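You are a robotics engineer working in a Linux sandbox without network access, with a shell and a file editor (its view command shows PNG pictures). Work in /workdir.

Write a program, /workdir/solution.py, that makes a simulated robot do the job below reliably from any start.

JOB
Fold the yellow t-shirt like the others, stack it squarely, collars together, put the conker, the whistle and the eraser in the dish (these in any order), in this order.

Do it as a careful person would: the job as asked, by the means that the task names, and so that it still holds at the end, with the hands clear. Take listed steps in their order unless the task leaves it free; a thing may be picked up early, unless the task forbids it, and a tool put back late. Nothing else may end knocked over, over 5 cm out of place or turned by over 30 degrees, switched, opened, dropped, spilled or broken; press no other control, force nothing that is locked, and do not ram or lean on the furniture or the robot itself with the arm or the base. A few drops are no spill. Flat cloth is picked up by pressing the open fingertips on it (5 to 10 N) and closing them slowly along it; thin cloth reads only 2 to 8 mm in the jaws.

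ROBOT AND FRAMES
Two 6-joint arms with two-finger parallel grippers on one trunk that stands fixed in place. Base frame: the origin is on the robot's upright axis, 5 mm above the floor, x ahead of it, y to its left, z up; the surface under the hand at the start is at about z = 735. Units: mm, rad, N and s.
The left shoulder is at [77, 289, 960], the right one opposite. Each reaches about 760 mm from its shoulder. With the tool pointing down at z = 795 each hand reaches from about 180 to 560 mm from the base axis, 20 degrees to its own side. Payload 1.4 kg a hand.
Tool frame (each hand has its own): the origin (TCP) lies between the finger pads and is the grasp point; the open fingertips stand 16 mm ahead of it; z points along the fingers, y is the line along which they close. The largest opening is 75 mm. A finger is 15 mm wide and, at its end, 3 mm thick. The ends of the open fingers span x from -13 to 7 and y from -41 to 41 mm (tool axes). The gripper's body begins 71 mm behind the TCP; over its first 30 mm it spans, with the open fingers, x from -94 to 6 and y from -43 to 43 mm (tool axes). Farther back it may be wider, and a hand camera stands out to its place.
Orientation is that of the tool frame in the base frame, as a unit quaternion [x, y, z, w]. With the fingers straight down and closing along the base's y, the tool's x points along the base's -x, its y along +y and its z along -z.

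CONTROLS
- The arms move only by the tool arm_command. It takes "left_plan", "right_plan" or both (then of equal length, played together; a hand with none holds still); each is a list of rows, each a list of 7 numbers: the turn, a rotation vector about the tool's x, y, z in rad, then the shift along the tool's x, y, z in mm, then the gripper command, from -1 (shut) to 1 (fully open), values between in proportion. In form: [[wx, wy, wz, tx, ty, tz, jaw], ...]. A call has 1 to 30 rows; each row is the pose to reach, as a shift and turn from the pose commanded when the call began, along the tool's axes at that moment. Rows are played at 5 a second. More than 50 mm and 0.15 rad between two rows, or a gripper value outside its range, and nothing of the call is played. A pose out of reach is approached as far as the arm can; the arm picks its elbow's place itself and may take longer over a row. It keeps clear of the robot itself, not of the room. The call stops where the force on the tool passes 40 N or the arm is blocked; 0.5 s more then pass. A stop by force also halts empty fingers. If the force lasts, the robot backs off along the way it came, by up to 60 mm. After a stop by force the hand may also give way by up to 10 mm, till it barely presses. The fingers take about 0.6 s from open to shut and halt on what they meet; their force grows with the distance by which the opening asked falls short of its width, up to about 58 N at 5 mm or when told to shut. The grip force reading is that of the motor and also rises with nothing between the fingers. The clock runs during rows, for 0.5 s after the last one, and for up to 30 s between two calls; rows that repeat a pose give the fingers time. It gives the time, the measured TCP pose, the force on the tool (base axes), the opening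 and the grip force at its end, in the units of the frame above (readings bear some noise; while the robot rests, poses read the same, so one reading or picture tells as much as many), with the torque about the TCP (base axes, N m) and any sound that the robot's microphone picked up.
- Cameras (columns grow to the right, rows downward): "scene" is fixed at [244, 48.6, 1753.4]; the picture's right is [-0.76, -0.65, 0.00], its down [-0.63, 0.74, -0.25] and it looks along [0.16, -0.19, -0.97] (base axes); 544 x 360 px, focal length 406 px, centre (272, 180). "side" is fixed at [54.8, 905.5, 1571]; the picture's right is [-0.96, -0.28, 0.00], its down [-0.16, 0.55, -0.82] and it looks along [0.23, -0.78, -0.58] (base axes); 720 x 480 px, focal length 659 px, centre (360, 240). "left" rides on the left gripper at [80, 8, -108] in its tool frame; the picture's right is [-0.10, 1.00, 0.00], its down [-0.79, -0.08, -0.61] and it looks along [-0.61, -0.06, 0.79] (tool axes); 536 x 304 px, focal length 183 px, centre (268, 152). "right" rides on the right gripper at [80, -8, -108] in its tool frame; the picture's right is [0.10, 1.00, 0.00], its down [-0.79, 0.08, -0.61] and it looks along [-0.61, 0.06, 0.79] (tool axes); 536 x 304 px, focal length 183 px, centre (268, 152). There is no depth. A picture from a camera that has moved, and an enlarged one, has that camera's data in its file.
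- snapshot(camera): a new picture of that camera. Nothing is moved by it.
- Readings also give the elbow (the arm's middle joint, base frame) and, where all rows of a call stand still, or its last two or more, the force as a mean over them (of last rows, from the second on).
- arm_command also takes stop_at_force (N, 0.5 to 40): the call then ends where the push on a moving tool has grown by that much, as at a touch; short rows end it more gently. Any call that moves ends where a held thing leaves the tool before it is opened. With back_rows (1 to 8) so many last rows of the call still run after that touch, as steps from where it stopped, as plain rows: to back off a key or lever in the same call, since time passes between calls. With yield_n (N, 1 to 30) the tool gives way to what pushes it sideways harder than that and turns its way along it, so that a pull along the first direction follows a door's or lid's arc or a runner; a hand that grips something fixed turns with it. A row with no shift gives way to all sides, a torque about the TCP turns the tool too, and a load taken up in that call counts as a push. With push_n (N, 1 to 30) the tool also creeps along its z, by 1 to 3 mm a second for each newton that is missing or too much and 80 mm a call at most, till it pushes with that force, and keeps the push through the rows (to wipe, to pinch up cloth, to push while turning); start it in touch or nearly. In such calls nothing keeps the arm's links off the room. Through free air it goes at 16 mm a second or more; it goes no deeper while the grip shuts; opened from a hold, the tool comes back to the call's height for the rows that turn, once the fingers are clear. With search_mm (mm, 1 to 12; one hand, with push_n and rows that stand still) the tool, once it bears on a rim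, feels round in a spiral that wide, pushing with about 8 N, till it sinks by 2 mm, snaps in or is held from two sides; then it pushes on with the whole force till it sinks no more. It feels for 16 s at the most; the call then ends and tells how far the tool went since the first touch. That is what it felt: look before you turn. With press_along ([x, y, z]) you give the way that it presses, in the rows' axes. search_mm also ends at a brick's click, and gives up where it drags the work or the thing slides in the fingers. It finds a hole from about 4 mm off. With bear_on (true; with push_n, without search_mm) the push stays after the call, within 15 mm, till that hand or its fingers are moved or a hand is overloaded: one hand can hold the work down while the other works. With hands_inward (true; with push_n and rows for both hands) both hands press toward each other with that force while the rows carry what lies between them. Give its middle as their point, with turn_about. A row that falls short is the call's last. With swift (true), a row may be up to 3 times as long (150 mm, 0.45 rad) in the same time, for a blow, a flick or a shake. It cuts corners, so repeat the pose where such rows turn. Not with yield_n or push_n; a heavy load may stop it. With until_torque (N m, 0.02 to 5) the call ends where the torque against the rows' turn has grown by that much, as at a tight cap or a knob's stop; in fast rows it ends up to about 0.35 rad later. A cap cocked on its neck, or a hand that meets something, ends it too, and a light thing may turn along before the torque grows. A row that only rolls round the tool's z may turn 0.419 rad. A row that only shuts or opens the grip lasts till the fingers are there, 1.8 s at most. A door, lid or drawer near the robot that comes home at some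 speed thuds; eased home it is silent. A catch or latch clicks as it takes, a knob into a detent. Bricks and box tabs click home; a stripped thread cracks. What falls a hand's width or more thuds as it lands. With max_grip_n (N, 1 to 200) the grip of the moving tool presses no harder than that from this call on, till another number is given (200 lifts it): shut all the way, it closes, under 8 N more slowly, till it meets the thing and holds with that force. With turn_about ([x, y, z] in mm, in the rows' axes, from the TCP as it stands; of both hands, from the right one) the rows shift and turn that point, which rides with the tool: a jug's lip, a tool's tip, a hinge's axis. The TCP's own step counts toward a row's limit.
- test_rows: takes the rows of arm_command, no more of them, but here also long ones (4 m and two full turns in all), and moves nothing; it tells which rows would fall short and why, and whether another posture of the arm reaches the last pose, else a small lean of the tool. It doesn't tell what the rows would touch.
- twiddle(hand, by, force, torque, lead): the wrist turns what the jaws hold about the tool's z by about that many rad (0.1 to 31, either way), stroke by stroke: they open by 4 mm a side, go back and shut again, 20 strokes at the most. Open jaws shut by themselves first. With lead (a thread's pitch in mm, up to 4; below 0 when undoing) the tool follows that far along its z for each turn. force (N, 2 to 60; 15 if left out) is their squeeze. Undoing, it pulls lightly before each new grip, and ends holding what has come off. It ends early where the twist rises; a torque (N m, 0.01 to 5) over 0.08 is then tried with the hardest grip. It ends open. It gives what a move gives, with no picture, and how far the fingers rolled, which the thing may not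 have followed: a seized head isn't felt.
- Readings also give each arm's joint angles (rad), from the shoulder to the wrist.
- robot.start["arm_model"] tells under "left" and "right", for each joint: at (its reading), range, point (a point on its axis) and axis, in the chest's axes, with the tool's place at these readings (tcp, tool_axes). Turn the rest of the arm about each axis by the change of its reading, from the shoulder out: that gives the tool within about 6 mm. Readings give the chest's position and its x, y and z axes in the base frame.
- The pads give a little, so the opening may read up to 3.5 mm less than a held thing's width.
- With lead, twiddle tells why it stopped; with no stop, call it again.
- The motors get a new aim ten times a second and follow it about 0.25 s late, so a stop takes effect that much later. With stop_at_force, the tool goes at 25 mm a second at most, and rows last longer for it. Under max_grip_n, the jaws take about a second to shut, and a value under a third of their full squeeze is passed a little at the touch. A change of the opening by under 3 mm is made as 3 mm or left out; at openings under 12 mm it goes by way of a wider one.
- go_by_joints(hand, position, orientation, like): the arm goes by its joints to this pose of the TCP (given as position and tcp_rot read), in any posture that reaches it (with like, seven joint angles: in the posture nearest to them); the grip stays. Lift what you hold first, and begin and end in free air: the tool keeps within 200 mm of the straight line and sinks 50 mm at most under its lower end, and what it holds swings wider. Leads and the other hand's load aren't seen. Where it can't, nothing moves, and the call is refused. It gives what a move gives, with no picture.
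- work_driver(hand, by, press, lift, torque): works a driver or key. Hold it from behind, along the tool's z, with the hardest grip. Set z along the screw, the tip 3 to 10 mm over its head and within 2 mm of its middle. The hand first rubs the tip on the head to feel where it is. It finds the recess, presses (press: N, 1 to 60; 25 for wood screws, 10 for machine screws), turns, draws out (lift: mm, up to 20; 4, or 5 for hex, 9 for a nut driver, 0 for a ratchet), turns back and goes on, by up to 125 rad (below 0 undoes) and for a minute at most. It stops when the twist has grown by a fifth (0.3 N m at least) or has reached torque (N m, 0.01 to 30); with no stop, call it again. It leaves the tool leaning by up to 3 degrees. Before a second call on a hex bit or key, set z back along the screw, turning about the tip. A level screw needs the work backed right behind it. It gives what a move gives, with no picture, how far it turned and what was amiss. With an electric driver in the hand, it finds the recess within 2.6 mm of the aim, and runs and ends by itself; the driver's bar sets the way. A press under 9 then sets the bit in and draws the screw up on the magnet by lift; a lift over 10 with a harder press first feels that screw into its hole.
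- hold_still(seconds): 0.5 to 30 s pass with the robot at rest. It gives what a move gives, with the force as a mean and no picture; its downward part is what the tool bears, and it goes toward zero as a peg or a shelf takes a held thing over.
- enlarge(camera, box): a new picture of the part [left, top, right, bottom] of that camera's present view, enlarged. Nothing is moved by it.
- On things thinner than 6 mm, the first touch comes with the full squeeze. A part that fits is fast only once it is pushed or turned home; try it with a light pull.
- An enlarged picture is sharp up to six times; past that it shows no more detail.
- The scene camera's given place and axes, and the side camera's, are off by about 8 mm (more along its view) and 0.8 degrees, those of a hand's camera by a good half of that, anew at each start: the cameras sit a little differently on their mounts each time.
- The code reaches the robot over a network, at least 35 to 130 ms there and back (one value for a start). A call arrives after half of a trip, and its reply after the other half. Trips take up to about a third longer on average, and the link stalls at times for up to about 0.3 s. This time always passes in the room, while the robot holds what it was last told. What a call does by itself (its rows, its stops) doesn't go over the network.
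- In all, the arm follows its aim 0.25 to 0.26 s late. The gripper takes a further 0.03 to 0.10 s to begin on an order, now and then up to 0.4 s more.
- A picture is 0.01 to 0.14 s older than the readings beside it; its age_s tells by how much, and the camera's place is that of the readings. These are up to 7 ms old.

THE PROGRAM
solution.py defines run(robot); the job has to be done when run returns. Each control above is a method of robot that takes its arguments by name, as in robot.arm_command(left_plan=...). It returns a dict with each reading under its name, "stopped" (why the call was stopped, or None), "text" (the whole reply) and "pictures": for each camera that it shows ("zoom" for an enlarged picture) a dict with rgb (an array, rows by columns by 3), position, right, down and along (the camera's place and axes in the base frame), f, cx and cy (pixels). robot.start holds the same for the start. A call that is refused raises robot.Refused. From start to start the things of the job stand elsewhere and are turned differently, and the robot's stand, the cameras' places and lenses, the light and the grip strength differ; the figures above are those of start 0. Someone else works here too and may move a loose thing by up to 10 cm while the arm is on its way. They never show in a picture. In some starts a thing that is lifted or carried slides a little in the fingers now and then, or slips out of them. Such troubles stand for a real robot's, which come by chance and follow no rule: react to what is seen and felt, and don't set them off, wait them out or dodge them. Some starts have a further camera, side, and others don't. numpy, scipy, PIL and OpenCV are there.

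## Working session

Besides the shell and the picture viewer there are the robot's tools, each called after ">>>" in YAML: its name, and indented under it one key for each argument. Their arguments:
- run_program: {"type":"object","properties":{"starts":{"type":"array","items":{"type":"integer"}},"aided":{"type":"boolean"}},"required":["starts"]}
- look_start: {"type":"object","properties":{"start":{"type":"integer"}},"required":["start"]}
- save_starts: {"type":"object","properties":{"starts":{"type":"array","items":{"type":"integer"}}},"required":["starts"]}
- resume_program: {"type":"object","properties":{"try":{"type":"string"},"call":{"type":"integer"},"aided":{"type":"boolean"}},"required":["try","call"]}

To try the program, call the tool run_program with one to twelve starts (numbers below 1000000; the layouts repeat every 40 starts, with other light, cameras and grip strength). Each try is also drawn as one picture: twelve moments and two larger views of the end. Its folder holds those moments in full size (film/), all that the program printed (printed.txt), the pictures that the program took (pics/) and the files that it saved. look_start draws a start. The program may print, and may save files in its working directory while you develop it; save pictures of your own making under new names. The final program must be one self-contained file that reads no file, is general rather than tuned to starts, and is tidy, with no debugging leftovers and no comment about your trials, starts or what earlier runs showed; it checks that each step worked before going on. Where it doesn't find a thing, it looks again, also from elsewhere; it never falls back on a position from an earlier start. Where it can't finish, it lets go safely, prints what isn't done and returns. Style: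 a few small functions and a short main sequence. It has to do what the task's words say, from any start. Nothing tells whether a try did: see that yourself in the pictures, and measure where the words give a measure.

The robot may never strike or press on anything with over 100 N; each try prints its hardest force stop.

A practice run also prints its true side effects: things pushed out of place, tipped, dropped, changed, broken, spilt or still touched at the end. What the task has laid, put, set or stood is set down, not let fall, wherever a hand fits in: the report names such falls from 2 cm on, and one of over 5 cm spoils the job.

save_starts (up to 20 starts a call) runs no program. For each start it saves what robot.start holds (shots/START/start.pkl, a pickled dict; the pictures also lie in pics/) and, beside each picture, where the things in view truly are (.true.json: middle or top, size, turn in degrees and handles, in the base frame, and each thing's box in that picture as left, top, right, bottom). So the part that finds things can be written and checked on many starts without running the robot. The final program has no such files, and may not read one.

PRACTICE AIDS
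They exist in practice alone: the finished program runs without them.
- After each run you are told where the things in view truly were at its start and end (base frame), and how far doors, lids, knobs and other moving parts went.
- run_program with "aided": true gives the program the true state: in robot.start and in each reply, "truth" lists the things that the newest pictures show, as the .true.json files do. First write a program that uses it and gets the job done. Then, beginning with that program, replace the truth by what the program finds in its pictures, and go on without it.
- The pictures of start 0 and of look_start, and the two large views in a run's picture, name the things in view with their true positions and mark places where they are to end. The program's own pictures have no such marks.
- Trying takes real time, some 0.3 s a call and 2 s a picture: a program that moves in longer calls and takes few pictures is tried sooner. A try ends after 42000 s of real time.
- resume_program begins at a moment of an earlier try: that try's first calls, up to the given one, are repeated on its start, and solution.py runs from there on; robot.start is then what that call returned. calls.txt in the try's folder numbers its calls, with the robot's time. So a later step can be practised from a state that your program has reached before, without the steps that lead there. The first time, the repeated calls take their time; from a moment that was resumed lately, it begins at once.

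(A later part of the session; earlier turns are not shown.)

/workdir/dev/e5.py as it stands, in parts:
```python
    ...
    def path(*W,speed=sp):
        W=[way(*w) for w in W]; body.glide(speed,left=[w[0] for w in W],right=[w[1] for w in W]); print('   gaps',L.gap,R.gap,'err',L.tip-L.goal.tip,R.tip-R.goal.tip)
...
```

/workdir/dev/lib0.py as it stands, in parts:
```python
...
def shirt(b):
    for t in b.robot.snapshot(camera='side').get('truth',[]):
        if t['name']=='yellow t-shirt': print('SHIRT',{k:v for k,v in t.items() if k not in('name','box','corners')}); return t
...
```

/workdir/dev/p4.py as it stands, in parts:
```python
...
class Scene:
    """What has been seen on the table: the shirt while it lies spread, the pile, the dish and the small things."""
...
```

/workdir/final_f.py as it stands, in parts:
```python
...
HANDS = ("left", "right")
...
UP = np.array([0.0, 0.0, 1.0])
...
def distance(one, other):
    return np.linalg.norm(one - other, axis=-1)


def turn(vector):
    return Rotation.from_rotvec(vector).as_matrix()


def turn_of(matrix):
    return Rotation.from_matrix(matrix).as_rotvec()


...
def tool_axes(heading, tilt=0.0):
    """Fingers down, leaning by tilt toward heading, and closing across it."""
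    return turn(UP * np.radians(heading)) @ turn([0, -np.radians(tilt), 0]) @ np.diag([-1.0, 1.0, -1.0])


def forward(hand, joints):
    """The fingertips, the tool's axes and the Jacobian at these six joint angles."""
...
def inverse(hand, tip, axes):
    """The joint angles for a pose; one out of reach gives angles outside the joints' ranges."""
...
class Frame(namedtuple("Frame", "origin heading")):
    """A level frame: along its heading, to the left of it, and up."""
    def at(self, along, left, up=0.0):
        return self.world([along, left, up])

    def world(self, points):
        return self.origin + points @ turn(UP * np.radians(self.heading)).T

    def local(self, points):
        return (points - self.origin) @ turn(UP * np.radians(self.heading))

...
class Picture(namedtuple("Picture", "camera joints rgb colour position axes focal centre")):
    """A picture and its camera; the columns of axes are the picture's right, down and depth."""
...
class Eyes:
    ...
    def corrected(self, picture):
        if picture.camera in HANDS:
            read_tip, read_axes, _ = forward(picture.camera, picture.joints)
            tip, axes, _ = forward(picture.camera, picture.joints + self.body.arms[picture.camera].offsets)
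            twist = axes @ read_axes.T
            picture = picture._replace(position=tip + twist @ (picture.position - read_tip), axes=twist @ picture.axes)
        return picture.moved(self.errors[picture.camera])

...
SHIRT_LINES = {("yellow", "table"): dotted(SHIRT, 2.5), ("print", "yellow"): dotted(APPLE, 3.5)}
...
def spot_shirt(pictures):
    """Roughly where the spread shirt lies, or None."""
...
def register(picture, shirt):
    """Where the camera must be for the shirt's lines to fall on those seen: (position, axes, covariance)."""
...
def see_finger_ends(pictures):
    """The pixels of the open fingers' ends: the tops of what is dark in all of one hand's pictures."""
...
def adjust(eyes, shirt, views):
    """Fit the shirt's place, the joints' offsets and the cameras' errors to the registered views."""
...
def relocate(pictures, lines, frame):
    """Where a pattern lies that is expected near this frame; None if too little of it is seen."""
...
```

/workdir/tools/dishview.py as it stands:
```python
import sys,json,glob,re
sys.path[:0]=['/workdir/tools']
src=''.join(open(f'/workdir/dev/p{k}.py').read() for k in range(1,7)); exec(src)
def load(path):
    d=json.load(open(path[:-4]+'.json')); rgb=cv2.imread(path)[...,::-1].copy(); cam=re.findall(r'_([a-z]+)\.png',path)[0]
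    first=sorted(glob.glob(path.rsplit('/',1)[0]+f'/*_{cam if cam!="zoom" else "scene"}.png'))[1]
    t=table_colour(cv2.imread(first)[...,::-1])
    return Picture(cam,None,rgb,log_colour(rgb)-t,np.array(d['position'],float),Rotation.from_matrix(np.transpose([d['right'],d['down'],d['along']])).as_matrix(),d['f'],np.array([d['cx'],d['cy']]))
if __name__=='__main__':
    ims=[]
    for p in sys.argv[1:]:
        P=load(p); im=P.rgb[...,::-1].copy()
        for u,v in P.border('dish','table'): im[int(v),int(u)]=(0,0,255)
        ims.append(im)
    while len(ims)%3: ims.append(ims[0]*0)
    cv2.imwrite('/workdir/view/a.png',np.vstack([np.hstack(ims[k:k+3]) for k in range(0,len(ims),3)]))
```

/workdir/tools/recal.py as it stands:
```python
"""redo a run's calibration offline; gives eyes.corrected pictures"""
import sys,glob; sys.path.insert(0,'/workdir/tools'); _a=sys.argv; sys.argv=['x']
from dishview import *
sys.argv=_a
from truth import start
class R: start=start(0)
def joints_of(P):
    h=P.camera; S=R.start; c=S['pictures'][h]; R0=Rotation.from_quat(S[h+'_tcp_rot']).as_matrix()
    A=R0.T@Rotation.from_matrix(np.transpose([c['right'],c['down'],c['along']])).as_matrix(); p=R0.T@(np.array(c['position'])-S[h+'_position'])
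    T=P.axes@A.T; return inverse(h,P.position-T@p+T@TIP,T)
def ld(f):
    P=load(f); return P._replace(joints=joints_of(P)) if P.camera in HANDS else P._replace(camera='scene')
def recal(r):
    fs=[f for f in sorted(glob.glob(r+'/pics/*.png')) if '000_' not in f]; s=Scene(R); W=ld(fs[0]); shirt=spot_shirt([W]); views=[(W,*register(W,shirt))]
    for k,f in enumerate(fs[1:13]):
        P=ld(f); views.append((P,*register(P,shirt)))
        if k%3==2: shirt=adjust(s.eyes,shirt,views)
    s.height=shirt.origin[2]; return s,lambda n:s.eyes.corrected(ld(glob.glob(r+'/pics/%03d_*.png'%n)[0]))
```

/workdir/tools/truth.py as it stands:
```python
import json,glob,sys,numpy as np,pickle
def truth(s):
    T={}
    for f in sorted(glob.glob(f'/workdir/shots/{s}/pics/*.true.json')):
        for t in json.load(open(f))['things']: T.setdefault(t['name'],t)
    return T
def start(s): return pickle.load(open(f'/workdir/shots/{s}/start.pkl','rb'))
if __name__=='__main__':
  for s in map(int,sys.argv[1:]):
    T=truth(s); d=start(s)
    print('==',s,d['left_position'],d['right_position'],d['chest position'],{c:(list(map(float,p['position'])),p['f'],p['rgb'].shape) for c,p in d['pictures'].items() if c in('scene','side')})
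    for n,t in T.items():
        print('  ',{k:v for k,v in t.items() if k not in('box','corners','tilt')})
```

```bash
cd /workdir && cat > tools/views.py <<'E'
"""cache registered gauge + first hover views"""
import sys,os,pickle; sys.path.insert(0,'/workdir/tools')
from recal import *
for r in sys.argv[1:]:
  try:
    fs=[f for f in sorted(glob.glob(r+'/pics/*.png')) if '000_' not in f]; s=Scene(R); W=ld(fs[0]); shirt=spot_shirt([W]); views=[(W,*register(W,shirt))]
    for k,f in enumerate(fs[1:13]):
        P=ld(f); views.append((P,*register(P,shirt)))
        if k%3==2: shirt=adjust(s.eyes,shirt,views)
    N=lambda f:int(f.split('/')[-1][:3])
    i=next(k for k in range(13,len(fs)) if 'left' in fs[k] and 'right' in fs[k+1] and N(fs[k+1])-N(fs[k])==1)
    j=max(k for k in range(i) if 'scene' in fs[k]); a=relocate([s.eyes.corrected(W)],SHIRT_LINES,shirt); b=relocate([s.eyes.corrected(ld(fs[j]))],SHIRT_LINES,shirt)
    for f in fs[i:i+2]:
        P=ld(f); pos,ax,cov=register(s.eyes.corrected(P),b); views.append((P,a.local(b.world(pos)),turn(UP*np.radians(b.heading-a.heading))@ax,cov))
    fe={h:see_finger_ends([v[0] for v in views[:13] if v[0].camera==h]) for h in HANDS}
    pickle.dump(([(tuple(v[0]._replace(rgb=None,colour=None)),*v[1:]) for v in views],tuple(shirt),fe,distance(a.origin,b.origin)),open('/tmp/x/'+r.split('/')[-1]+'.pkl','wb'))
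  except Exception as e: print(r,repr(e)[:60])
E
ls -d runs/05[123]_start* runs/047_start70[0-3] | xargs -P 2 -n 4 python3 tools/views.py
cat > tools/views2.py <<'E'
import sys,os,pickle; sys.path.insert(0,'/workdir/tools')
from recal import *
import dishview as D
np.set_printoptions(precision=1,suppress=True,linewidth=200)
def res(s,shirt,v):
    P,pos,ax,cov=v; C=s.eyes.corrected(P); A=turn(UP*np.radians(shirt.heading))@ax; p=shirt.world(pos); tip=forward(P.camera,P.joints+s.body.arms[P.camera].offsets)[0]
    return np.r_[p+A@C.axes.T@(tip-C.position)-tip,np.degrees(turn_of(A@C.axes.T))]
def get(f):
    V,sh,fe,slid=pickle.load(open(f,'rb')); D.see_finger_ends=lambda p:fe[p[0].camera]; return [(Picture(*v[0]),*v[1:]) for v in V],Frame(*sh),slid
if __name__=='__main__':
  A=[];B=[]
  for f in sorted(glob.glob('/tmp/x/*.pkl')):
    V,sh,slid=get(f); s=Scene(R); sh=adjust(s.eyes,adjust(s.eyes,sh,V[:13]),V[:13]); a=np.array([res(s,sh,v) for v in V[1:]]); o=s.body.right.offsets
    sh2=adjust(s.eyes,sh,V[:13]+V[14:]); b=np.array([res(s,sh2,v) for v in V[1:]]); A.append(a); B.append(b)
    q=inverse('right',np.array([510,80,sh.origin[2]]),tool_axes(0,30))-o; d=forward('right',q+s.body.right.offsets)[0]-forward('right',q+o)[0]-(sh2.at(200,-150)-sh.at(200,-150))
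    print(int(f[-7:-4])%40,round(slid),'L',a[12,:3].round(),'R',a[13,:3].round(),'after',b[13,:3].round(),'change at pinch 2',d.round())
  for X in(A,B): print(np.c_[np.median(X,axis=0),1.48*np.median(abs(X-np.median(X,axis=0)),axis=0)[:,:3]])
E
python3 tools/views2.py | sed -E 's/\. / /g; s/\.\]/]/g; s/ +/ /g'
```

```text
runs/051_start726 AttributeError("'NoneType' object has no attribute 'world'")
runs/053_start749 AttributeError("'NoneType' object has no attribute 'world'")
runs/053_start757 AttributeError("'NoneType' object has no attribute 'world'")
20 0 L [-5 2 -9] R [-0 -3 -1] after [-0 -2 -0] change at pinch 2 [-0 -1 -1]
21 120 L [-4 4 -9] R [-0 -0 2] after [-0 -0 1] change at pinch 2 [ 0 -0 0]
22 0 L [ 1 -1 -1] R [ 1 -1 -3] after [ 1 -0 -2] change at pinch 2 [-0 -0 -1]
23 97 L [ -5 5 -10] R [ 1 -0 1] after [ 1 -0 1] change at pinch 2 [ 0 -0 0]
4 85 L [ 7 -7 4] R [-1 -1 -0] after [-1 -0 -0] change at pinch 2 [ 0 -0 -0]
5 34 L [ 4 -4 5] R [ 3 -5 -1] after [ 3 -4 -0] change at pinch 2 [ 0 -0 -1]
7 0 L [-2 6 -6] R [ 2 -1 -0] after [ 1 -0 -0] change at pinch 2 [ 0 -0 0]
8 34 L [ 5 -6 4] R [-3 -4 -0] after [-2 -3 -0] change at pinch 2 [-0 -1 -1]
9 0 L [ 0 0 -2] R [2 1 1] after [2 1 1] change at pinch 2 [0 0 1]
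10 39 L [ -5 4 -12] R [-1 0 -0] after [-1 0 0] change at pinch 2 [ 0 -0 -0]
11 22 L [ 6 -5 3] R [-4 -4 -5] after [-3 -2 -3] change at pinch 2 [-1 -1 -3]
12 0 L [ 2 -5 0] R [-1 -2 -3] after [-1 -1 -2] change at pinch 2 [-1 -1 -2]
13 30 L [ 4 -6 3] R [-3 1 1] after [-2 1 1] change at pinch 2 [-1 0 0]
14 0 L [-0 3 -0] R [ 1 0 -2] after [ 1 0 -1] change at pinch 2 [-0 -0 -1]
15 106 L [-3 4 -7] R [-0 -1 2] after [-0 -1 2] change at pinch 2 [ 0 -0 0]
16 0 L [-0 -1 -1] R [-4 -2 -2] after [-3 -0 -1] change at pinch 2 [-1 -1 -2]
17 0 L [ 1 2 -0] R [ 1 -1 -2] after [ 1 -1 -2] change at pinch 2 [-0 -0 -1]
18 0 L [ 1 -0 -1] R [-5 4 -1] after [-4 3 -1] change at pinch 2 [-1 1 0]
19 147 L [-5 2 -6] R [ 3 1 -1] after [ 2 1 -1] change at pinch 2 [ 0 0 -0]
20 0 L [-4 -0 -8] R [-0 -3 -1] after [-0 -1 -1] change at pinch 2 [-0 -1 -1]
21 117 L [-5 4 -9] R [-0 -2 2] after [-0 -2 2] change at pinch 2 [ 0 -0 0]
22 0 L [ 2 -2 -1] R [ 2 -2 -2] after [ 2 -1 -1] change at pinch 2 [ 0 -1 -1]
23 96 L [ -5 6 -10] R [0 0 1] after [-0 0 1] change at pinch 2 [ 0 -0 0]
24 140 L [-4 5 -5] R [ 2 -0 0] after [ 2 -0 0] change at pinch 2 [ 0 0 -0]
25 0 L [ 1 -2 -1] R [ 2 0 -2] after [ 2 0 -1] change at pinch 2 [ 0 -0 -0]
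26 85 L [ 6 -6 5] R [-4 -3 3] after [-4 -2 3] change at pinch 2 [-0 -0 -0]
27 0 L [ 1 2 -0] R [-10 3 1] after [-8 2 0] change at pinch 2 [-2 1 1]
28 46 L [ 5 -3 5] R [ 0 -4 0] after [ 1 -3 0] change at pinch 2 [-0 -1 -0]
30 50 L [ 5 -8 5] R [ 1 -4 -1] after [ 1 -3 -1] change at pinch 2 [ 0 -1 -1]
31 60 L [ -5 6 -14] R [1 1 0] after [1 1 0] change at pinch 2 [ 0 -0 0]
32 136 L [-6 3 -8] R [ 0 -1 2] after [ 0 -1 2] change at pinch 2 [ 0 -0 0]
33 0 L [1 1 1] R [ 2 -1 -2] after [ 2 -0 -1] change at pinch 2 [ 0 -0 -1]
34 0 L [ 1 1 -0] R [-9 6 -2] after [-8 4 -2] change at pinch 2 [-2 2 1]
35 92 L [-4 3 -8] R [ 2 -3 2] after [ 2 -3 2] change at pinch 2 [ 0 -0 0]
36 96 L [ -6 5 -10] R [ 0 -0 2] after [ 0 -0 1] change at pinch 2 [ 0 -0 0]
38 47 L [-5 3 -9] R [-0 0 0] after [-0 0 0] change at pinch 2 [ 0 -0 0]
39 0 L [-2 6 10] R [-9 6 2] after [-6 5 1] change at pinch 2 [-1 1 2]
[[-0.3 0.8 -0.1 -0.1 -0.1 0.1 1 0.8 1 ]
 [ 1.7 -0.5 0.8 -0.2 -0.5 0.1 0.5 2 0.7]
 [ 0.2 0.9 0.3 0.3 0.3 0.4 0.6 0.7 0.6]
 [-0.5 1.2 -1.9 0.1 0.1 -0.3 0.4 0.9 0.7]
 [-0.1 -1.3 0.2 0.1 -0 0.4 0.6 0.6 0.7]
 [ 0.7 -1.6 0.5 -0.2 -0.2 -0.5 0.7 0.7 0.7]
 [-0.7 -0.6 1.5 -0.1 -0.1 -0.1 0.7 0.5 0.8]
 [-2.3 2.9 2.6 -0 -0.5 -0 1.4 1.5 1.2]
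 [-1.8 1.5 -0.3 -0 -0.2 -0.6 0.6 0.6 0.8]
 [-0.2 -0.3 -0.7 -0.1 -0.1 -0.3 0.7 0.5 0.4]
 [-0.5 2.3 -0.7 -0.1 -0.1 0.8 0.6 0.7 1.3]
 [ 1.2 -2.8 -2 -0.7 0 0.2 0.6 1.1 1 ]
 [-0.3 1.5 -1 -0.9 -0.2 -0.3 5.7 4.1 8.1]
 [ 0.1 -0.7 -0.1 -0.4 0 -0 2.2 1.9 1.7]]
[[-0.4 0.8 -0.1 -0.1 -0.1 0.1 1.1 0.8 1 ]
 [ 1.7 -0.6 0.7 -0.2 -0.5 0 0.5 2 0.8]
 [ 0.1 1 0.3 0.3 0.3 0.4 0.7 0.7 0.7]
 [-0.5 1.2 -1.9 0.1 0.1 -0.3 0.4 0.9 0.8]
 [-0.2 -1.4 0.2 0.1 -0 0.4 0.6 0.6 0.7]
 [ 0.8 -1.6 0.5 -0.2 -0.2 -0.5 0.7 0.7 0.7]
 [-0.6 -0.4 1.3 -0 -0.1 -0.1 1 0.6 0.7]
 [-2 3 2.5 0 -0.5 -0.1 1.3 1.4 0.8]
 [-2 1.6 -0.6 0 -0.2 -0.7 0.7 0.8 1 ]
 [-0.3 -0.2 -0.8 -0 -0.1 -0.3 0.7 0.6 0.5]
 [-0.5 2.7 -0.7 -0.1 -0.1 0.8 0.7 1 1.3]
 [ 0.9 -2.6 -2 -0.6 -0 0.2 0.9 1.4 1.2]
 [ 0 1.5 -1 -0.9 -0.2 -0.3 6.3 4 8 ]
 [-0 -0.3 -0 -0.3 0.1 0 1.8 1.2 1.4]]
```

```bash
cd /workdir && ls && md5sum solution.py final_e.py final_f.py && wc -l dev/p*.py && cat dev/p1.py dev/p2.py
```

```text
dev
final_a.py
final_b.py
final_c.py
final_d.py
final_e.py
final_f.py
mk.sh
old
pics
runs
shots
solution.py
start0
tools
view
8dc673956d444bfb04566aa6165af4a4  solution.py
8dc673956d444bfb04566aa6165af4a4  final_e.py
c6855776121ea39ad440076dd1215460  final_f.py
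  284 dev/p1.py
  313 dev/p2.py
   63 dev/p3.py
  146 dev/p4.py
  174 dev/p5.py
  287 dev/p6.py
 1267 total
"""Fold the yellow t-shirt, stack it on the pile, then put the three small things in the dish.

Units are mm, N and s; headings and tilts are in degrees. A hand's place is that of its fingertips.
"""
import re
from collections import namedtuple
from contextlib import contextmanager, suppress
from itertools import chain, product

import cv2
import numpy as np
from scipy.spatial import cKDTree
from scipy.spatial.transform import Rotation


class Trouble(Exception):
    """A step could not be done."""


# ---------------------------------------------------------------- arms

HANDS = ("left", "right")
SIDE = {"left": 1, "right": -1}
MOUNT = {hand: np.array([60.0, 300.0 * side, 960.0]) for hand, side in SIDE.items()}
UP = np.array([0.0, 0.0, 1.0])
TIP = np.array([4.0, 0.0, 16.0])  # the fingertips, from the TCP in the tool's axes
BOOM = np.array([76.0, 0.0, -124.0])  # the hand's camera, from the fingertips
OPEN = 75.0
EMPTY, THIN = 0.8, 4.0  # shut jaws read more than this with cloth, and with a small thing, in them
EASY_STRETCH, FULL_STRETCH = 560.0, 775.0  # from the mount: with the fingers down, and with them level
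JOINT_MIN = np.array([-2.5, -1.5, 0.5, -1.5, 0.08, -2.02])
JOINT_MAX = np.array([2.5, 2.0, 3.0, 1.5, 3.06, 2.02])
JOINT_LAG = np.radians([0.22, 0.9, 0.58, 0.62, 0.48, 0.4])  # friction makes a joint trail by this
JOINT_STIFFNESS = np.array([80e3, 80e3, 80e3, 10e3, 10e3, 10e3])  # N mm / rad

Pose = namedtuple("Pose", "tip axes jaw press", defaults=(None, 0.0))


def unit(vector):
    return vector / np.linalg.norm(vector)


def distance(one, other):
    return np.linalg.norm(one - other, axis=-1)


def turn(vector):
    return Rotation.from_rotvec(vector).as_matrix()


def turn_of(matrix):
    return Rotation.from_matrix(matrix).as_rotvec()


def level(heading):
    return np.array([np.cos(np.radians(heading)), np.sin(np.radians(heading)), 0.0])


def heading_of(vector):
    return np.degrees(np.arctan2(vector[1], vector[0]))


def tool_axes(heading, tilt=0.0):
    """Fingers down, leaning by tilt toward heading, and closing across it."""
    return turn(UP * np.radians(heading)) @ turn([0, -np.radians(tilt), 0]) @ np.diag([-1.0, 1.0, -1.0])


def forward(hand, joints):
    """The fingertips, the tool's axes and the Jacobian at these six joint angles."""
    side = SIDE[hand]
    links = [(0, 0, 0), (20, 0, 0), (0, 0, 264), (245, 0, 60), (74, 0, 0), (0, 0, 0)]
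    hinges = np.array([(0, 0, -side), (0, 1, 0), (0, 1, 0), (0, 1, 0), (0, 0, side), (-side, 0, 0)])
    place, frame, places, pins = MOUNT[hand], np.eye(3), [], []
    for link, hinge, angle in zip(links, hinges, joints - np.pi / 2 * np.array([0, 0, 1, 0, 1, 0])):
        place = place + frame @ link
        places.append(place)
        pins.append(frame @ hinge)
        frame = frame @ turn(hinge * angle)
    axes = frame @ [[0, 0, 1], [0, 1, 0], [-1, 0, 0]]
    tip = place + axes @ (TIP + [44, 0, 166.3])
    return tip, axes, np.vstack([np.cross(pins, tip - np.array(places)).T, np.transpose(pins)])


def inverse(hand, tip, axes):
    """The joint angles for a pose; one out of reach gives angles outside the joints' ranges."""
    wrist = tip - axes @ (TIP + [44, 0, 166.3]) - MOUNT[hand]
    out, fingers = unit(wrist * [1, 1, 0]), axes[:, 2]
    swivel = np.arcsin(np.clip(fingers @ np.cross(UP, out), -1, 1))
    pitch = (np.arctan2(fingers @ out, fingers[2]) + 1) % (2 * np.pi) - 1
    ahead, above = wrist @ out - 20 - 74 * np.sin(pitch), wrist[2] - 74 * np.cos(pitch)
    upper, fore = 264.0, 252.2
    bend = np.arccos(np.clip((ahead**2 + above**2 - upper**2 - fore**2) / (2 * upper * fore), -1, 1))
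    shoulder = np.arctan2(ahead, above) - np.arctan2(fore * np.sin(bend), upper + fore * np.cos(bend))
    elbow = bend + np.arctan2(60, 245)
    unrolled = np.cos(pitch) * out - np.sin(pitch) * UP
    roll = np.arctan2(np.cross(unrolled, axes[:, 0]) @ fingers, unrolled @ axes[:, 0])
    side = SIDE[hand]
    return np.array([-side * np.arctan2(out[1], out[0]), shoulder, elbow, pitch - shoulder - elbow,
                     np.pi / 2 + side * swivel, -side * roll])


class Arm:
    """One arm: where it is sent, and how far its joints and its camera are off their readings."""

    def __init__(self, hand, readings):
        self.hand = hand
        self.offsets = np.zeros(6)
        self.lag = np.zeros(6)
        self.jaw = readings[hand + "_finger_gap"]
        self.read(readings)
        self.halt()

    def halt(self):
        self.command, self.joints, self.press = (self.tcp, self.tcp_axes), self.measured, 0.0

    def read(self, readings):
        self.measured = np.delete(readings[self.hand + "_joint angles"], 2)
        self.tcp = np.array(readings[self.hand + "_position"], float)
        self.tcp_axes = Rotation.from_quat(readings[self.hand + "_tcp_rot"]).as_matrix()
        self.gap = readings[self.hand + "_finger_gap"]

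    @property
    def goal(self):
        return Pose(*forward(self.hand, self.joints + self.offsets)[:2], self.jaw, self.press)

    @property
    def tip(self):
        return forward(self.hand, self.measured + self.offsets)[0]

    def bearing(self, point):
        return heading_of(point - MOUNT[self.hand])

    def stretch(self, point):
        return distance(point[..., :2], MOUNT[self.hand][:2])

    def solve(self, tip, axes):
        return inverse(self.hand, tip, axes) - self.offsets

    def reaches(self, tip, axes, spare=0.05):
        joints = self.solve(tip, axes)
        return bool(np.all(joints > JOINT_MIN + spare) and np.all(joints < JOINT_MAX - spare))

    def leaned(self, tip, axes, jaw=None, by=0):
        """The pose with the tool leaned outward by an angle, or as near to that as the reach allows."""
        for angle in sorted(range(-60, 102, 2), key=lambda angle: abs(angle - by)):
            leaning = turn(level(self.bearing(tip) - 90) * np.radians(angle)) @ axes
            if self.reaches(tip, leaning, 0.08):
                return Pose(tip, leaning, jaw)
        raise Trouble(f"the {self.hand} hand cannot reach {np.round(tip)}")

    def above(self, pose, height):
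        return self.leaned(pose.tip + height * UP, pose.axes, pose.jaw)

    def landing(self, pose):
        """The last poses on the way down to a pose, close together so that it is reached gently."""
        return [self.above(pose, height) for height in (14, 8, 3)]

    def straight(self, start, end, count):
        """Steps (six joints, jaw, press) along a straight line."""
        twist, steps = turn_of(end.axes @ start.axes.T), []
        for part in np.arange(1, count + 1) / count:
            tip, jaw, press = (start[k] + part * (end[k] - start[k]) for k in (0, 2, 3))
            axes = turn(part * twist) @ start.axes
            if not self.reaches(tip, axes, 0.0):
                axes = self.leaned(tip, axes).axes
            steps.append(np.r_[self.solve(tip, axes), jaw, press])
        return steps

    def commands(self, steps):
        """For each step the TCP pose to command, which makes up for friction and adds the press."""
        joints, lag, commands = self.joints, self.lag, []
        for step in steps:
            lag = np.clip(lag + np.clip((step[:6] - joints) / 0.006, -1, 1), -1, 1)
            joints = step[:6]
            give = -forward(self.hand, joints)[2][2] * step[7] / JOINT_STIFFNESS
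            aim = np.clip(joints + lag * JOINT_LAG + give, JOINT_MIN, JOINT_MAX)
            tip, axes, _ = forward(self.hand, aim)
            commands.append((tip - axes @ TIP, axes, lag, step))
        return commands

    def rows(self, commands):
        origin, frame = self.command
        return [np.r_[turn_of(frame.T @ axes), frame.T @ (tcp - origin),
                      np.clip(2 * step[6] / OPEN - 1, -1, 1)].tolist() for tcp, axes, _, step in commands]

    def sent(self, command):
        *self.command, self.lag, step = command
        self.joints, self.jaw, self.press = step[:6], step[6], step[7]


def subdivided(arms, steps):
    """The arms' commands for their joint steps, with any step halved that is too long for one row."""
    steps = [[np.r_[arm.joints, arm.jaw, arm.press], *own] for arm, own in zip(arms, steps)]
    for _ in range(8):
        commands = [arm.commands(own[1:]) for arm, own in zip(arms, steps)]
        too_long = {k for arm, own in zip(arms, commands) for k, (a, b) in enumerate(zip([arm.command] + own, own))
                    if distance(a[0], b[0]) > 48 or np.linalg.norm(turn_of(b[1] @ a[1].T)) > 0.14}
        if not too_long:
            break
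        for k, own in product(sorted(too_long, reverse=True), steps):
            own.insert(k + 1, (own[k] + own[k + 1]) / 2)
    return commands


class Body:
    """Both arms, moved together."""

    def __init__(self, robot):
        self.robot = robot
        self.arms = {hand: Arm(hand, robot.start) for hand in HANDS}
        self.left, self.right = self.arms.values()

    def read(self, readings):
        for arm in self.arms.values():
            arm.read(readings)

    def glide(self, speed=120.0, **paths):
        """Move each named hand straight through its poses (one, or a list), in step with the other."""
        paths = {hand: path if isinstance(path, list) else [path] for hand, path in paths.items()}
        last = {hand: self.arms[hand].goal for hand in paths}
        steps = {hand: [] for hand in paths}
        for poses in zip(*paths.values()):
            ends = {hand: pose if pose.jaw is not None else pose._replace(jaw=last[hand].jaw)
                    for hand, pose in zip(paths, poses)}
            seconds = max(max(np.linalg.norm(end.tip - last[hand].tip) / speed, abs(end.press - last[hand].press) / 12,
                              np.linalg.norm(turn_of(end.axes @ last[hand].axes.T)) / 0.6)
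                          for hand, end in ends.items())
            for hand, end in ends.items():
                steps[hand] += self.arms[hand].straight(last[hand], end, int(5 * seconds) + 1)
            last = ends
        self.play(steps)

    def follow(self, speed, *pairs):
        """Move both hands through pairs of poses."""
        self.glide(speed, **{hand: [pair[hand] for pair in pairs] for hand in HANDS})

    def swing(self, **poses):
        """Move each named hand to a pose by its joints, through free air."""
        spans = {}
        for hand, pose in poses.items():
            arm = self.arms[hand]
            if np.linalg.norm(arm.tip - arm.goal.tip) > 25:
                self.regain(arm)
            jaw = arm.jaw if pose.jaw is None else pose.jaw
            spans[hand] = np.r_[arm.joints, arm.jaw, 0], np.r_[arm.solve(pose.tip, pose.axes), jaw, 0]
        count = max(int(np.abs(end - start)[:6].max() / 0.1) + 1 for start, end in spans.values())
        self.play({hand: np.linspace(*span, count + 1)[1:] for hand, span in spans.items()})

    def play(self, steps):
        """Play each named hand's joint steps, in as many calls as it takes."""
        arms, steps = [self.arms[hand] for hand in steps], list(steps.values())
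        while len(steps[0]):
            commands = subdivided(arms, steps)
            played = self.send(arms, [own[:30] for own in commands])
            steps = [[step for *_, step in own[played:]] for own in commands]

    def send(self, arms, commands):
        """Make one call, and tell how many rows it played: a row that falls short is its last."""
        reply = self.robot.arm_command(**{arm.hand + "_plan": arm.rows(own) for arm, own in zip(arms, commands)})
        self.read(reply)
        short_rows = re.findall(r"row (\d+)", " ".join(str(reply[key]) for key in reply if "out of reach" in key))
        played = max(map(int, short_rows), default=len(commands[0]))
        for arm, own in zip(arms, commands):
            arm.sent(own[played - 1])
            if reply["stopped"]:
                arm.halt()
        if reply["stopped"]:
            raise Trouble(f"a move {reply['stopped']}")
        if short_rows:
            missing = max(distance(arm.tip, arm.goal.tip) for arm in arms)
            for arm in arms:
                self.regain(arm)
            if missing > 40:
                raise Trouble("a hand fell short of its goal")
        return played

    def regain(self, arm):
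        """Give an arm whose commanded pose is in doubt a known one again: the pose that it is in."""
        with suppress(self.robot.Refused):
            reply = self.robot.go_by_joints(hand=arm.hand, position=arm.tcp.tolist(),
                                            orientation=Rotation.from_matrix(arm.tcp_axes).as_quat().tolist(),
                                            like=np.insert(arm.measured, 2, 0).tolist())
            arm.halt()
            self.read(reply)


# ---------------------------------------------------------------- pictures

class Frame(namedtuple("Frame", "origin heading")):
    """A level frame: along its heading, to the left of it, and up."""

    def at(self, along, left, up=0.0):
        return self.world([along, left, up])

    def world(self, points):
        return self.origin + points @ turn(UP * np.radians(self.heading)).T

    def local(self, points):
        return (points - self.origin) @ turn(UP * np.radians(self.heading))

    def toward(self, other, count):
        """Evenly spaced frames from this one to the other."""
        return list(map(Frame, *(np.linspace(first, last, count) for first, last in zip(self, other))))


Blob = namedtuple("Blob", "frame length width points core")
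RING = np.array([level(heading) for heading in range(0, 360, 10)])

# Tests on log(red / green), log(blue / green) and log(green), each taken against the table top's.
COLOURS = {
    "table": lambda r, b, v: (abs(r) < 0.055) & (abs(b) < 0.06),
    "ground": lambda r, b, v: COLOURS["table"](r, b, v) | (abs(r - 0.1) < 0.1) & (v > -0.1),
    "yellow": lambda r, b, v: (abs(r - 0.21) < 0.13) & (b < -0.33),
    "print": lambda r, b, v: (r > 0.5) & (b < -0.12),
    "green": lambda r, b, v: (r < -0.03) & (r > -0.3) & (b < -0.15),
    "dish": lambda r, b, v: (r < -0.13) & (abs(b + 0.03) < 0.09),
    "warm": lambda r, b, v: (r > 0.24 + np.clip(v, -0.8, 0) / 20) & (b > -0.3),
}


def grown(mask, by):
    return cv2.dilate(mask.astype(np.uint8), np.ones((2 * by + 1, 2 * by + 1), np.uint8)) > 0


def shrunk(mask, by):
    return ~grown(~mask, by)


def thinned(points, step):
    cell = [step, step, 0.5]
    return np.unique(np.round(points / cell), axis=0) * cell


def log_colour(rgb):
    red, green, blue = np.log(cv2.GaussianBlur(np.float32(rgb), (0, 0), 0.8) + 2).transpose(2, 0, 1)
    return np.dstack([red - green, blue - green, green])


def table_colour(rgb):
    """The table top's colour in this camera, told from the greys by its distance to the shirt's yellow."""
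    colour = log_colour(rgb).reshape(-1, 3)
    r, b, _ = colour.T
    yellow = (b < -0.29) & (abs(r - 0.1) < 0.12)
    expected = np.median(r[yellow]) - 0.2 if yellow.sum() > 300 else -0.1
    table = (abs(r - expected) < 0.06) & (abs(b - 0.05) < 0.1)
    return np.median(colour[table], axis=0) if table.sum() > 300 else np.array([-0.1, 0.05, 4.9])


class Picture(namedtuple("Picture", "camera joints rgb colour position axes focal centre")):
    """A picture and its camera; the columns of axes are the picture's right, down and depth."""

    def mask(self, name):
        return COLOURS[name](*self.colour.transpose(2, 0, 1))

    def moved(self, error):
        return self._replace(position=self.position + self.axes @ error[:3], axes=self.axes @ turn(error[3:]))

    def project(self, points):
        seen = (points - self.position) @ self.axes
        return self.centre + self.focal * seen[..., :2] / np.maximum(seen[..., 2:], 1e-3)

    def cast(self, pixels, height):
        """The points at this height that show at the pixels."""
        rays = np.c_[(pixels - self.centre) / self.focal, np.ones(len(pixels))] @ self.axes.T
        return self.position + rays * (height - self.position[2]) / np.minimum(rays[:, 2:], -1e-3)

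    def sample(self, image, points):
        """The image's values at a grid of points; zero where they are out of view."""
        pixels = np.float32(np.clip(self.project(points) - 0.5, -9, 9999))
        return cv2.remap(np.float32(image), pixels, None, cv2.INTER_LINEAR)

    def blobs(self, name, height):
        """The patches of a colour, as they would lie at this height, the largest first."""
        mask, table = np.uint8(shrunk(grown(self.mask(name), 1), 1)), self.mask("table")
        patches, _ = cv2.findContours(mask, cv2.RETR_EXTERNAL, cv2.CHAIN_APPROX_NONE)
        for patch in sorted(patches, key=cv2.contourArea, reverse=True)[:40]:
            hull = cv2.fillConvexPoly(np.zeros_like(mask), cv2.convexHull(patch), 1)
            inside = cv2.drawContours(hull & ~table, [patch], 0, 1, -1)
            points = self.cast(np.argwhere(inside)[:, ::-1] + 0.5, height)
            depth = cv2.distanceTransform(inside, cv2.DIST_L2, 5)[inside > 0]
            middle, (length, width), angle = cv2.minAreaRect(np.float32(points[:, :2]))
            heading = (angle + 90 * (length < width) + 90) % 180 - 90
            yield Blob(Frame(np.r_[middle, height], heading), max(length, width), min(length, width),
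                       points, np.average(points, axis=0, weights=depth**4))

    def border(self, inner, outer):
        """Pixels, to a fraction, where the colour is halfway between two neighbouring regions."""
        image = cv2.GaussianBlur(np.float32(self.rgb), (0, 0), 0.7)
        masks = [shrunk(self.mask(name), 1) for name in (inner, outer)]
        one, other = (cv2.GaussianBlur(image * mask[..., None], (0, 0), 2)
                      / (cv2.GaussianBlur(np.float32(mask), (0, 0), 2)[..., None] + 1e-9) for mask in masks)
        side = ((image - (one + other) / 2) * (one - other)).sum(-1)
        near = (grown(masks[0], 5) & grown(masks[1], 5))[:-1, :-1]
        here, found = side[:-1, :-1], []
        for beside, step in ((side[:-1, 1:], (1, 0)), (side[1:, :-1], (0, 1))):
            crossing = near & (here * beside < 0)
            part = here[crossing] / (here - beside)[crossing]
            found.append(np.argwhere(crossing)[:, ::-1] + 0.5 + np.outer(part, step))
        return np.vstack(found)


class Eyes:
    """Takes pictures, and corrects their cameras' places by what has been learnt of their errors."""

    def __init__(self, body):
        self.body = body
        self.errors = {camera: np.zeros(6) for camera in ("scene", *HANDS)}
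        self.table = {}

    def take(self, camera, box=None):
        robot, arm = self.body.robot, self.body.arms.get(camera)
        data = (robot.enlarge(camera=camera, box=box)["pictures"]["zoom"] if box
                else robot.snapshot(camera=camera)["pictures"][camera])
        if camera not in self.table:
            self.table[camera] = table_colour(data["rgb"])
        axes = Rotation.from_matrix(np.transpose([data["right"], data["down"], data["along"]])).as_matrix()
        return Picture(camera, arm and arm.measured, data["rgb"], log_colour(data["rgb"]) - self.table[camera],
                       np.array(data["position"], float), axes, data["f"], np.array([data["cx"], data["cy"]]))

    def corrected(self, picture):
        if picture.camera in HANDS:
            read_tip, read_axes, _ = forward(picture.camera, picture.joints)
            tip, axes, _ = forward(picture.camera, picture.joints + self.body.arms[picture.camera].offsets)
            twist = axes @ read_axes.T
            picture = picture._replace(position=tip + twist @ (picture.position - read_tip), axes=twist @ picture.axes)
        return picture.moved(self.errors[picture.camera])

    def look(self, camera, box=None):
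        return self.corrected(self.take(camera, box))

    def close_up(self, point, reach):
        """An enlarged picture from the scene camera of what lies within reach of a point."""
        wide = self.look("scene")
        pixels = np.clip(wide.project(point + reach * RING), 0, wide.rgb.shape[1::-1])
        return self.look("scene", np.int32([*pixels.min(axis=0), *pixels.max(axis=0)]).tolist())


class Chart:
    """A level grid round a frame's origin, on which pictures are laid out as seen from above."""

    def __init__(self, frame, reach_along, reach_left, step):
        self.frame, self.step, self.corner = frame, step, -np.array([reach_along, reach_left])
        along, left = np.meshgrid(np.arange(-reach_along, reach_along, step), np.arange(-reach_left, reach_left, step))
        self.points = frame.world(np.dstack([along, left, np.zeros_like(along)]))

    def share(self, picture, name):
        return picture.sample(picture.mask(name), self.points)

    def cells(self, points):
        cells = (self.frame.local(points)[..., :2] - self.corner) / self.step
        return np.int32(np.clip(cells, 0, np.array(self.points.shape[1::-1]) - 1))

    def places(self, cells):
        """The base-frame points of cells given as (column, row)."""
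        flat = self.corner + np.reshape(cells, (-1, 2)) * self.step
        return self.frame.world(np.c_[flat, np.zeros(len(flat))])


# ---------------------------------------------------------------- the spread shirt as a gauge

def mirrored(half):
    return np.vstack([half, np.array(half)[::-1] * [1, -1]])


def dotted(outline, height):
    corners = np.c_[outline, np.full(len(outline), height)]
    return np.vstack([np.linspace(a, b, int(np.linalg.norm(b - a)) + 1, endpoint=False)
                      for a, b in zip(corners, np.roll(corners, -1, axis=0))])


# The shirt's pattern from the middle of its hem: toward the collar, and to the left.
SHIRT = mirrored([(0, 166.5), (264, 167), (247.5, 204), (337, 260), (347, 254), (400, 163), (409, 143),
                  (440, 65), (453, 54), (443, 45), (438, 30), (436, 10)])
APPLE = mirrored([(289 + 44.7 * np.sin(a), 18 + 27 * np.cos(a)) for a in np.radians(range(-130, 131, 10))])
SHIRT_LINES = {("yellow", "table"): dotted(SHIRT, 2.5), ("print", "yellow"): dotted(APPLE, 3.5)}
FINGER_ENDS = np.array([[1.5, -38.8, 0], [1.5, 38.8, 0]])  # of the open hand, from the fingertips' middle
TABLE_HEIGHT = 740.0  # roughly


def spot_shirt(pictures):
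    """Roughly where the spread shirt lies, or None."""
    chart = Chart(Frame(np.array([550.0, 200.0, TABLE_HEIGHT]), 0.0), 600, 750, 5.0)
    evidence = np.clip(sum(chart.share(p, "yellow") - chart.share(p, "table") for p in pictures), -1, 1)
    matches = []
    for heading in range(-40, 41, 2):
        hem = Frame(-225 * level(heading), heading)
        outline = np.int32(hem.world(dotted(SHIRT, 0))[:, :2] / chart.step + 70.5)
        inside = cv2.fillPoly(np.zeros((140, 140), np.float32), [outline], 1)
        _, score, _, cell = cv2.minMaxLoc(cv2.matchTemplate(evidence, 2 * inside - grown(inside, 6), cv2.TM_CCORR))
        matches.append((score / inside.sum(), heading, chart.places(np.add(cell, 70))[0] + hem.origin))
    score, heading, origin = max(matches, key=lambda match: match[0])
    return Frame(origin, heading) if score > 0.35 else None


def linearised(function, values):
    result = function(values)
    return result, np.array([function(values + nudge) - result for nudge in 1e-4 * np.eye(len(values))]) / 1e-4


def register(picture, shirt):
    """Where the camera must be for the shirt's lines to fall on those seen: (position, axes, covariance)."""
    lines = [(picture.border(*colours), shirt.world(dots)) for colours, dots in SHIRT_LINES.items()]
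    error, prior = np.zeros(6), np.diag(np.repeat([30.0, 0.1], 3) ** -2)
    for scale in (20, 20, 12, 8, 5, 3, 2, 1, 1, 1):
        camera, normal, gradient = picture.moved(error), prior.copy(), prior @ error
        for seen, dots in lines:
            pixels = camera.project(dots)
            apart, nearest = cKDTree(pixels).query(seen)
            seen, nearest = seen[apart < 4 * scale + 4], nearest[apart < 4 * scale + 4]
            across = (pixels[nearest] - pixels[nearest - 1])[:, ::-1] * [1, -1]
            across /= np.linalg.norm(across, axis=1, keepdims=True) + 1e-9
            matched = dots[nearest]
            miss, slopes = linearised(lambda e: ((picture.moved(e).project(matched) - seen) * across).sum(1), error)
            weighted = slopes * 0.1 / (scale**2 + miss**2)
            normal += weighted @ slopes.T
            gradient += weighted @ miss
        error -= np.linalg.solve(normal, gradient)
    camera = picture.moved(error)
    return shirt.local(camera.position), turn(-UP * np.radians(shirt.heading)) @ camera.axes, np.linalg.inv(normal)


def finger_ends(picture):
    tip, axes, _ = forward(picture.camera, picture.joints)
    return tip + FINGER_ENDS @ axes.T


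def see_finger_ends(pictures):
    """The pixels of the open fingers' ends: the tops of what is dark in all of one hand's pictures."""
    light, found = np.max([picture.rgb[..., 1] for picture in pictures], axis=0), []
    for column, row in np.int32(pictures[0].project(finger_ends(pictures[0]))):
        patch = cv2.resize(light[row - 22:row + 28, column - 22:column + 22], None, fx=4, fy=4)
        dark = np.uint8(patch < 0.6 * np.percentile(patch, 3) + 0.4 * np.median(patch))
        _, labels, sizes, _ = cv2.connectedComponentsWithStats(dark)
        rows, columns = np.nonzero(labels == 1 + np.argmax(sizes[1:, 4]))
        found.append([column - 22 + (columns[rows < rows.min() + 6].mean() + 0.5) / 4, row - 22 + rows.min() / 4])
    return np.array(found)


def adjust(eyes, shirt, views):
    """Fit the shirt's place, the joints' offsets and the cameras' errors to the registered views."""
    arms = eyes.body.arms
    play = np.diag(np.repeat([1.5, 0.004], 3) ** 2)
    whiteners = [np.linalg.inv(np.linalg.cholesky(spread + play * (p.camera in HANDS))) for p, _, _, spread in views]
    own = [[view[0] for view in views if view[0].camera == hand] for hand in HANDS]
    fingers = [(pictures[-1], see_finger_ends(pictures)) for pictures in own if len(pictures) > 3]
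    usual = {hand: forward(hand, inverse(hand, MOUNT[hand] + [320, 0, -100], tool_axes(0)))[2] for hand in HANDS}

    def adopt(values):
        eyes.errors = dict(zip(("scene", *HANDS), values[4:22].reshape(3, 6)))
        arms["left"].offsets, arms["right"].offsets = values[22:].reshape(2, 6)
        return Frame(values[:3], np.degrees(values[3]))

    def misfit(values):
        place = adopt(values)
        parts = [[(place.origin[2] - TABLE_HEIGHT) / 12]]
        parts += [error / np.repeat([8, 0.014], 3) * (1 + (camera in HANDS)) for camera, error in eyes.errors.items()]
        parts += [usual[hand] @ arm.offsets / np.repeat([5, 0.05], 3) for hand, arm in arms.items()]
        parts += [(p.moved(eyes.errors[p.camera]).project(finger_ends(p)) - seen).ravel() for p, seen in fingers]
        for (picture, position, axes, _), whitener in zip(views, whiteners):
            camera = eyes.corrected(picture)
            parts.append(whitener @ np.r_[(place.world(position) - camera.position) @ camera.axes,
                                          turn_of(camera.axes.T @ turn(UP * values[3]) @ axes)])
        return np.concatenate(parts)

    guess = np.concatenate([shirt.origin, [np.radians(shirt.heading)], *eyes.errors.values(),
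                            *(arm.offsets for arm in arms.values())])
    for tolerance in (30, 5, 3, 3):
        miss, slopes = linearised(misfit, guess)
        weighted = slopes / (1 + (miss / tolerance) ** 2)
        guess = guess - np.linalg.solve(weighted @ slopes.T, weighted @ miss)
    return adopt(guess)


def fit_outline(points, outlines, frame):
    """Shift and turn the frame till its dotted outlines lie on the points: (how many agree, frame)."""
    dots, along = np.vstack(outlines), np.vstack([line - np.roll(line, 1, axis=0) for line in outlines])
    tree, normals = cKDTree(dots[:, :2]), np.cross(along, UP) / np.linalg.norm(along, axis=1, keepdims=True)
    for scale in (30, 30, 20, 12, 8, 5, 3, 3):
        local = frame.local(points)
        apart, nearest = tree.query(local[:, :2])
        miss = ((local - dots[nearest]) * normals[nearest]).sum(1)
        slopes = np.c_[normals[nearest, :2], np.cross(local, normals[nearest])[:, 2]].T
        weighted = slopes / (1 + (apart / scale) ** 2) ** 2
        ahead, left, angle = np.linalg.solve(weighted @ slopes.T + np.diag([1, 1, 1e4]), weighted @ miss)
        frame = Frame(frame.at(ahead, left), frame.heading + np.degrees(angle))
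    return np.sum(apart < 6), frame


def relocate(pictures, lines, frame):
    """Where a pattern lies that is expected near this frame; None if too little of it is seen."""
    points = np.vstack([picture.cast(picture.border(*colours), frame.origin[2] + dots[0, 2])
                        for picture in pictures for colours, dots in lines.items()])
    dots = frame.world(np.vstack(list(lines.values())))
    points = thinned(points[cKDTree(dots).query(points)[0] < 110], 3)
    agreeing, frame = max((fit_outline(points, list(lines.values()), Frame(frame.at(*shift), frame.heading))
                           for shift in product((0, -60, 60), repeat=2)), key=lambda fit: fit[0])
    return frame if agreeing > len(dots) / 12 else None
```

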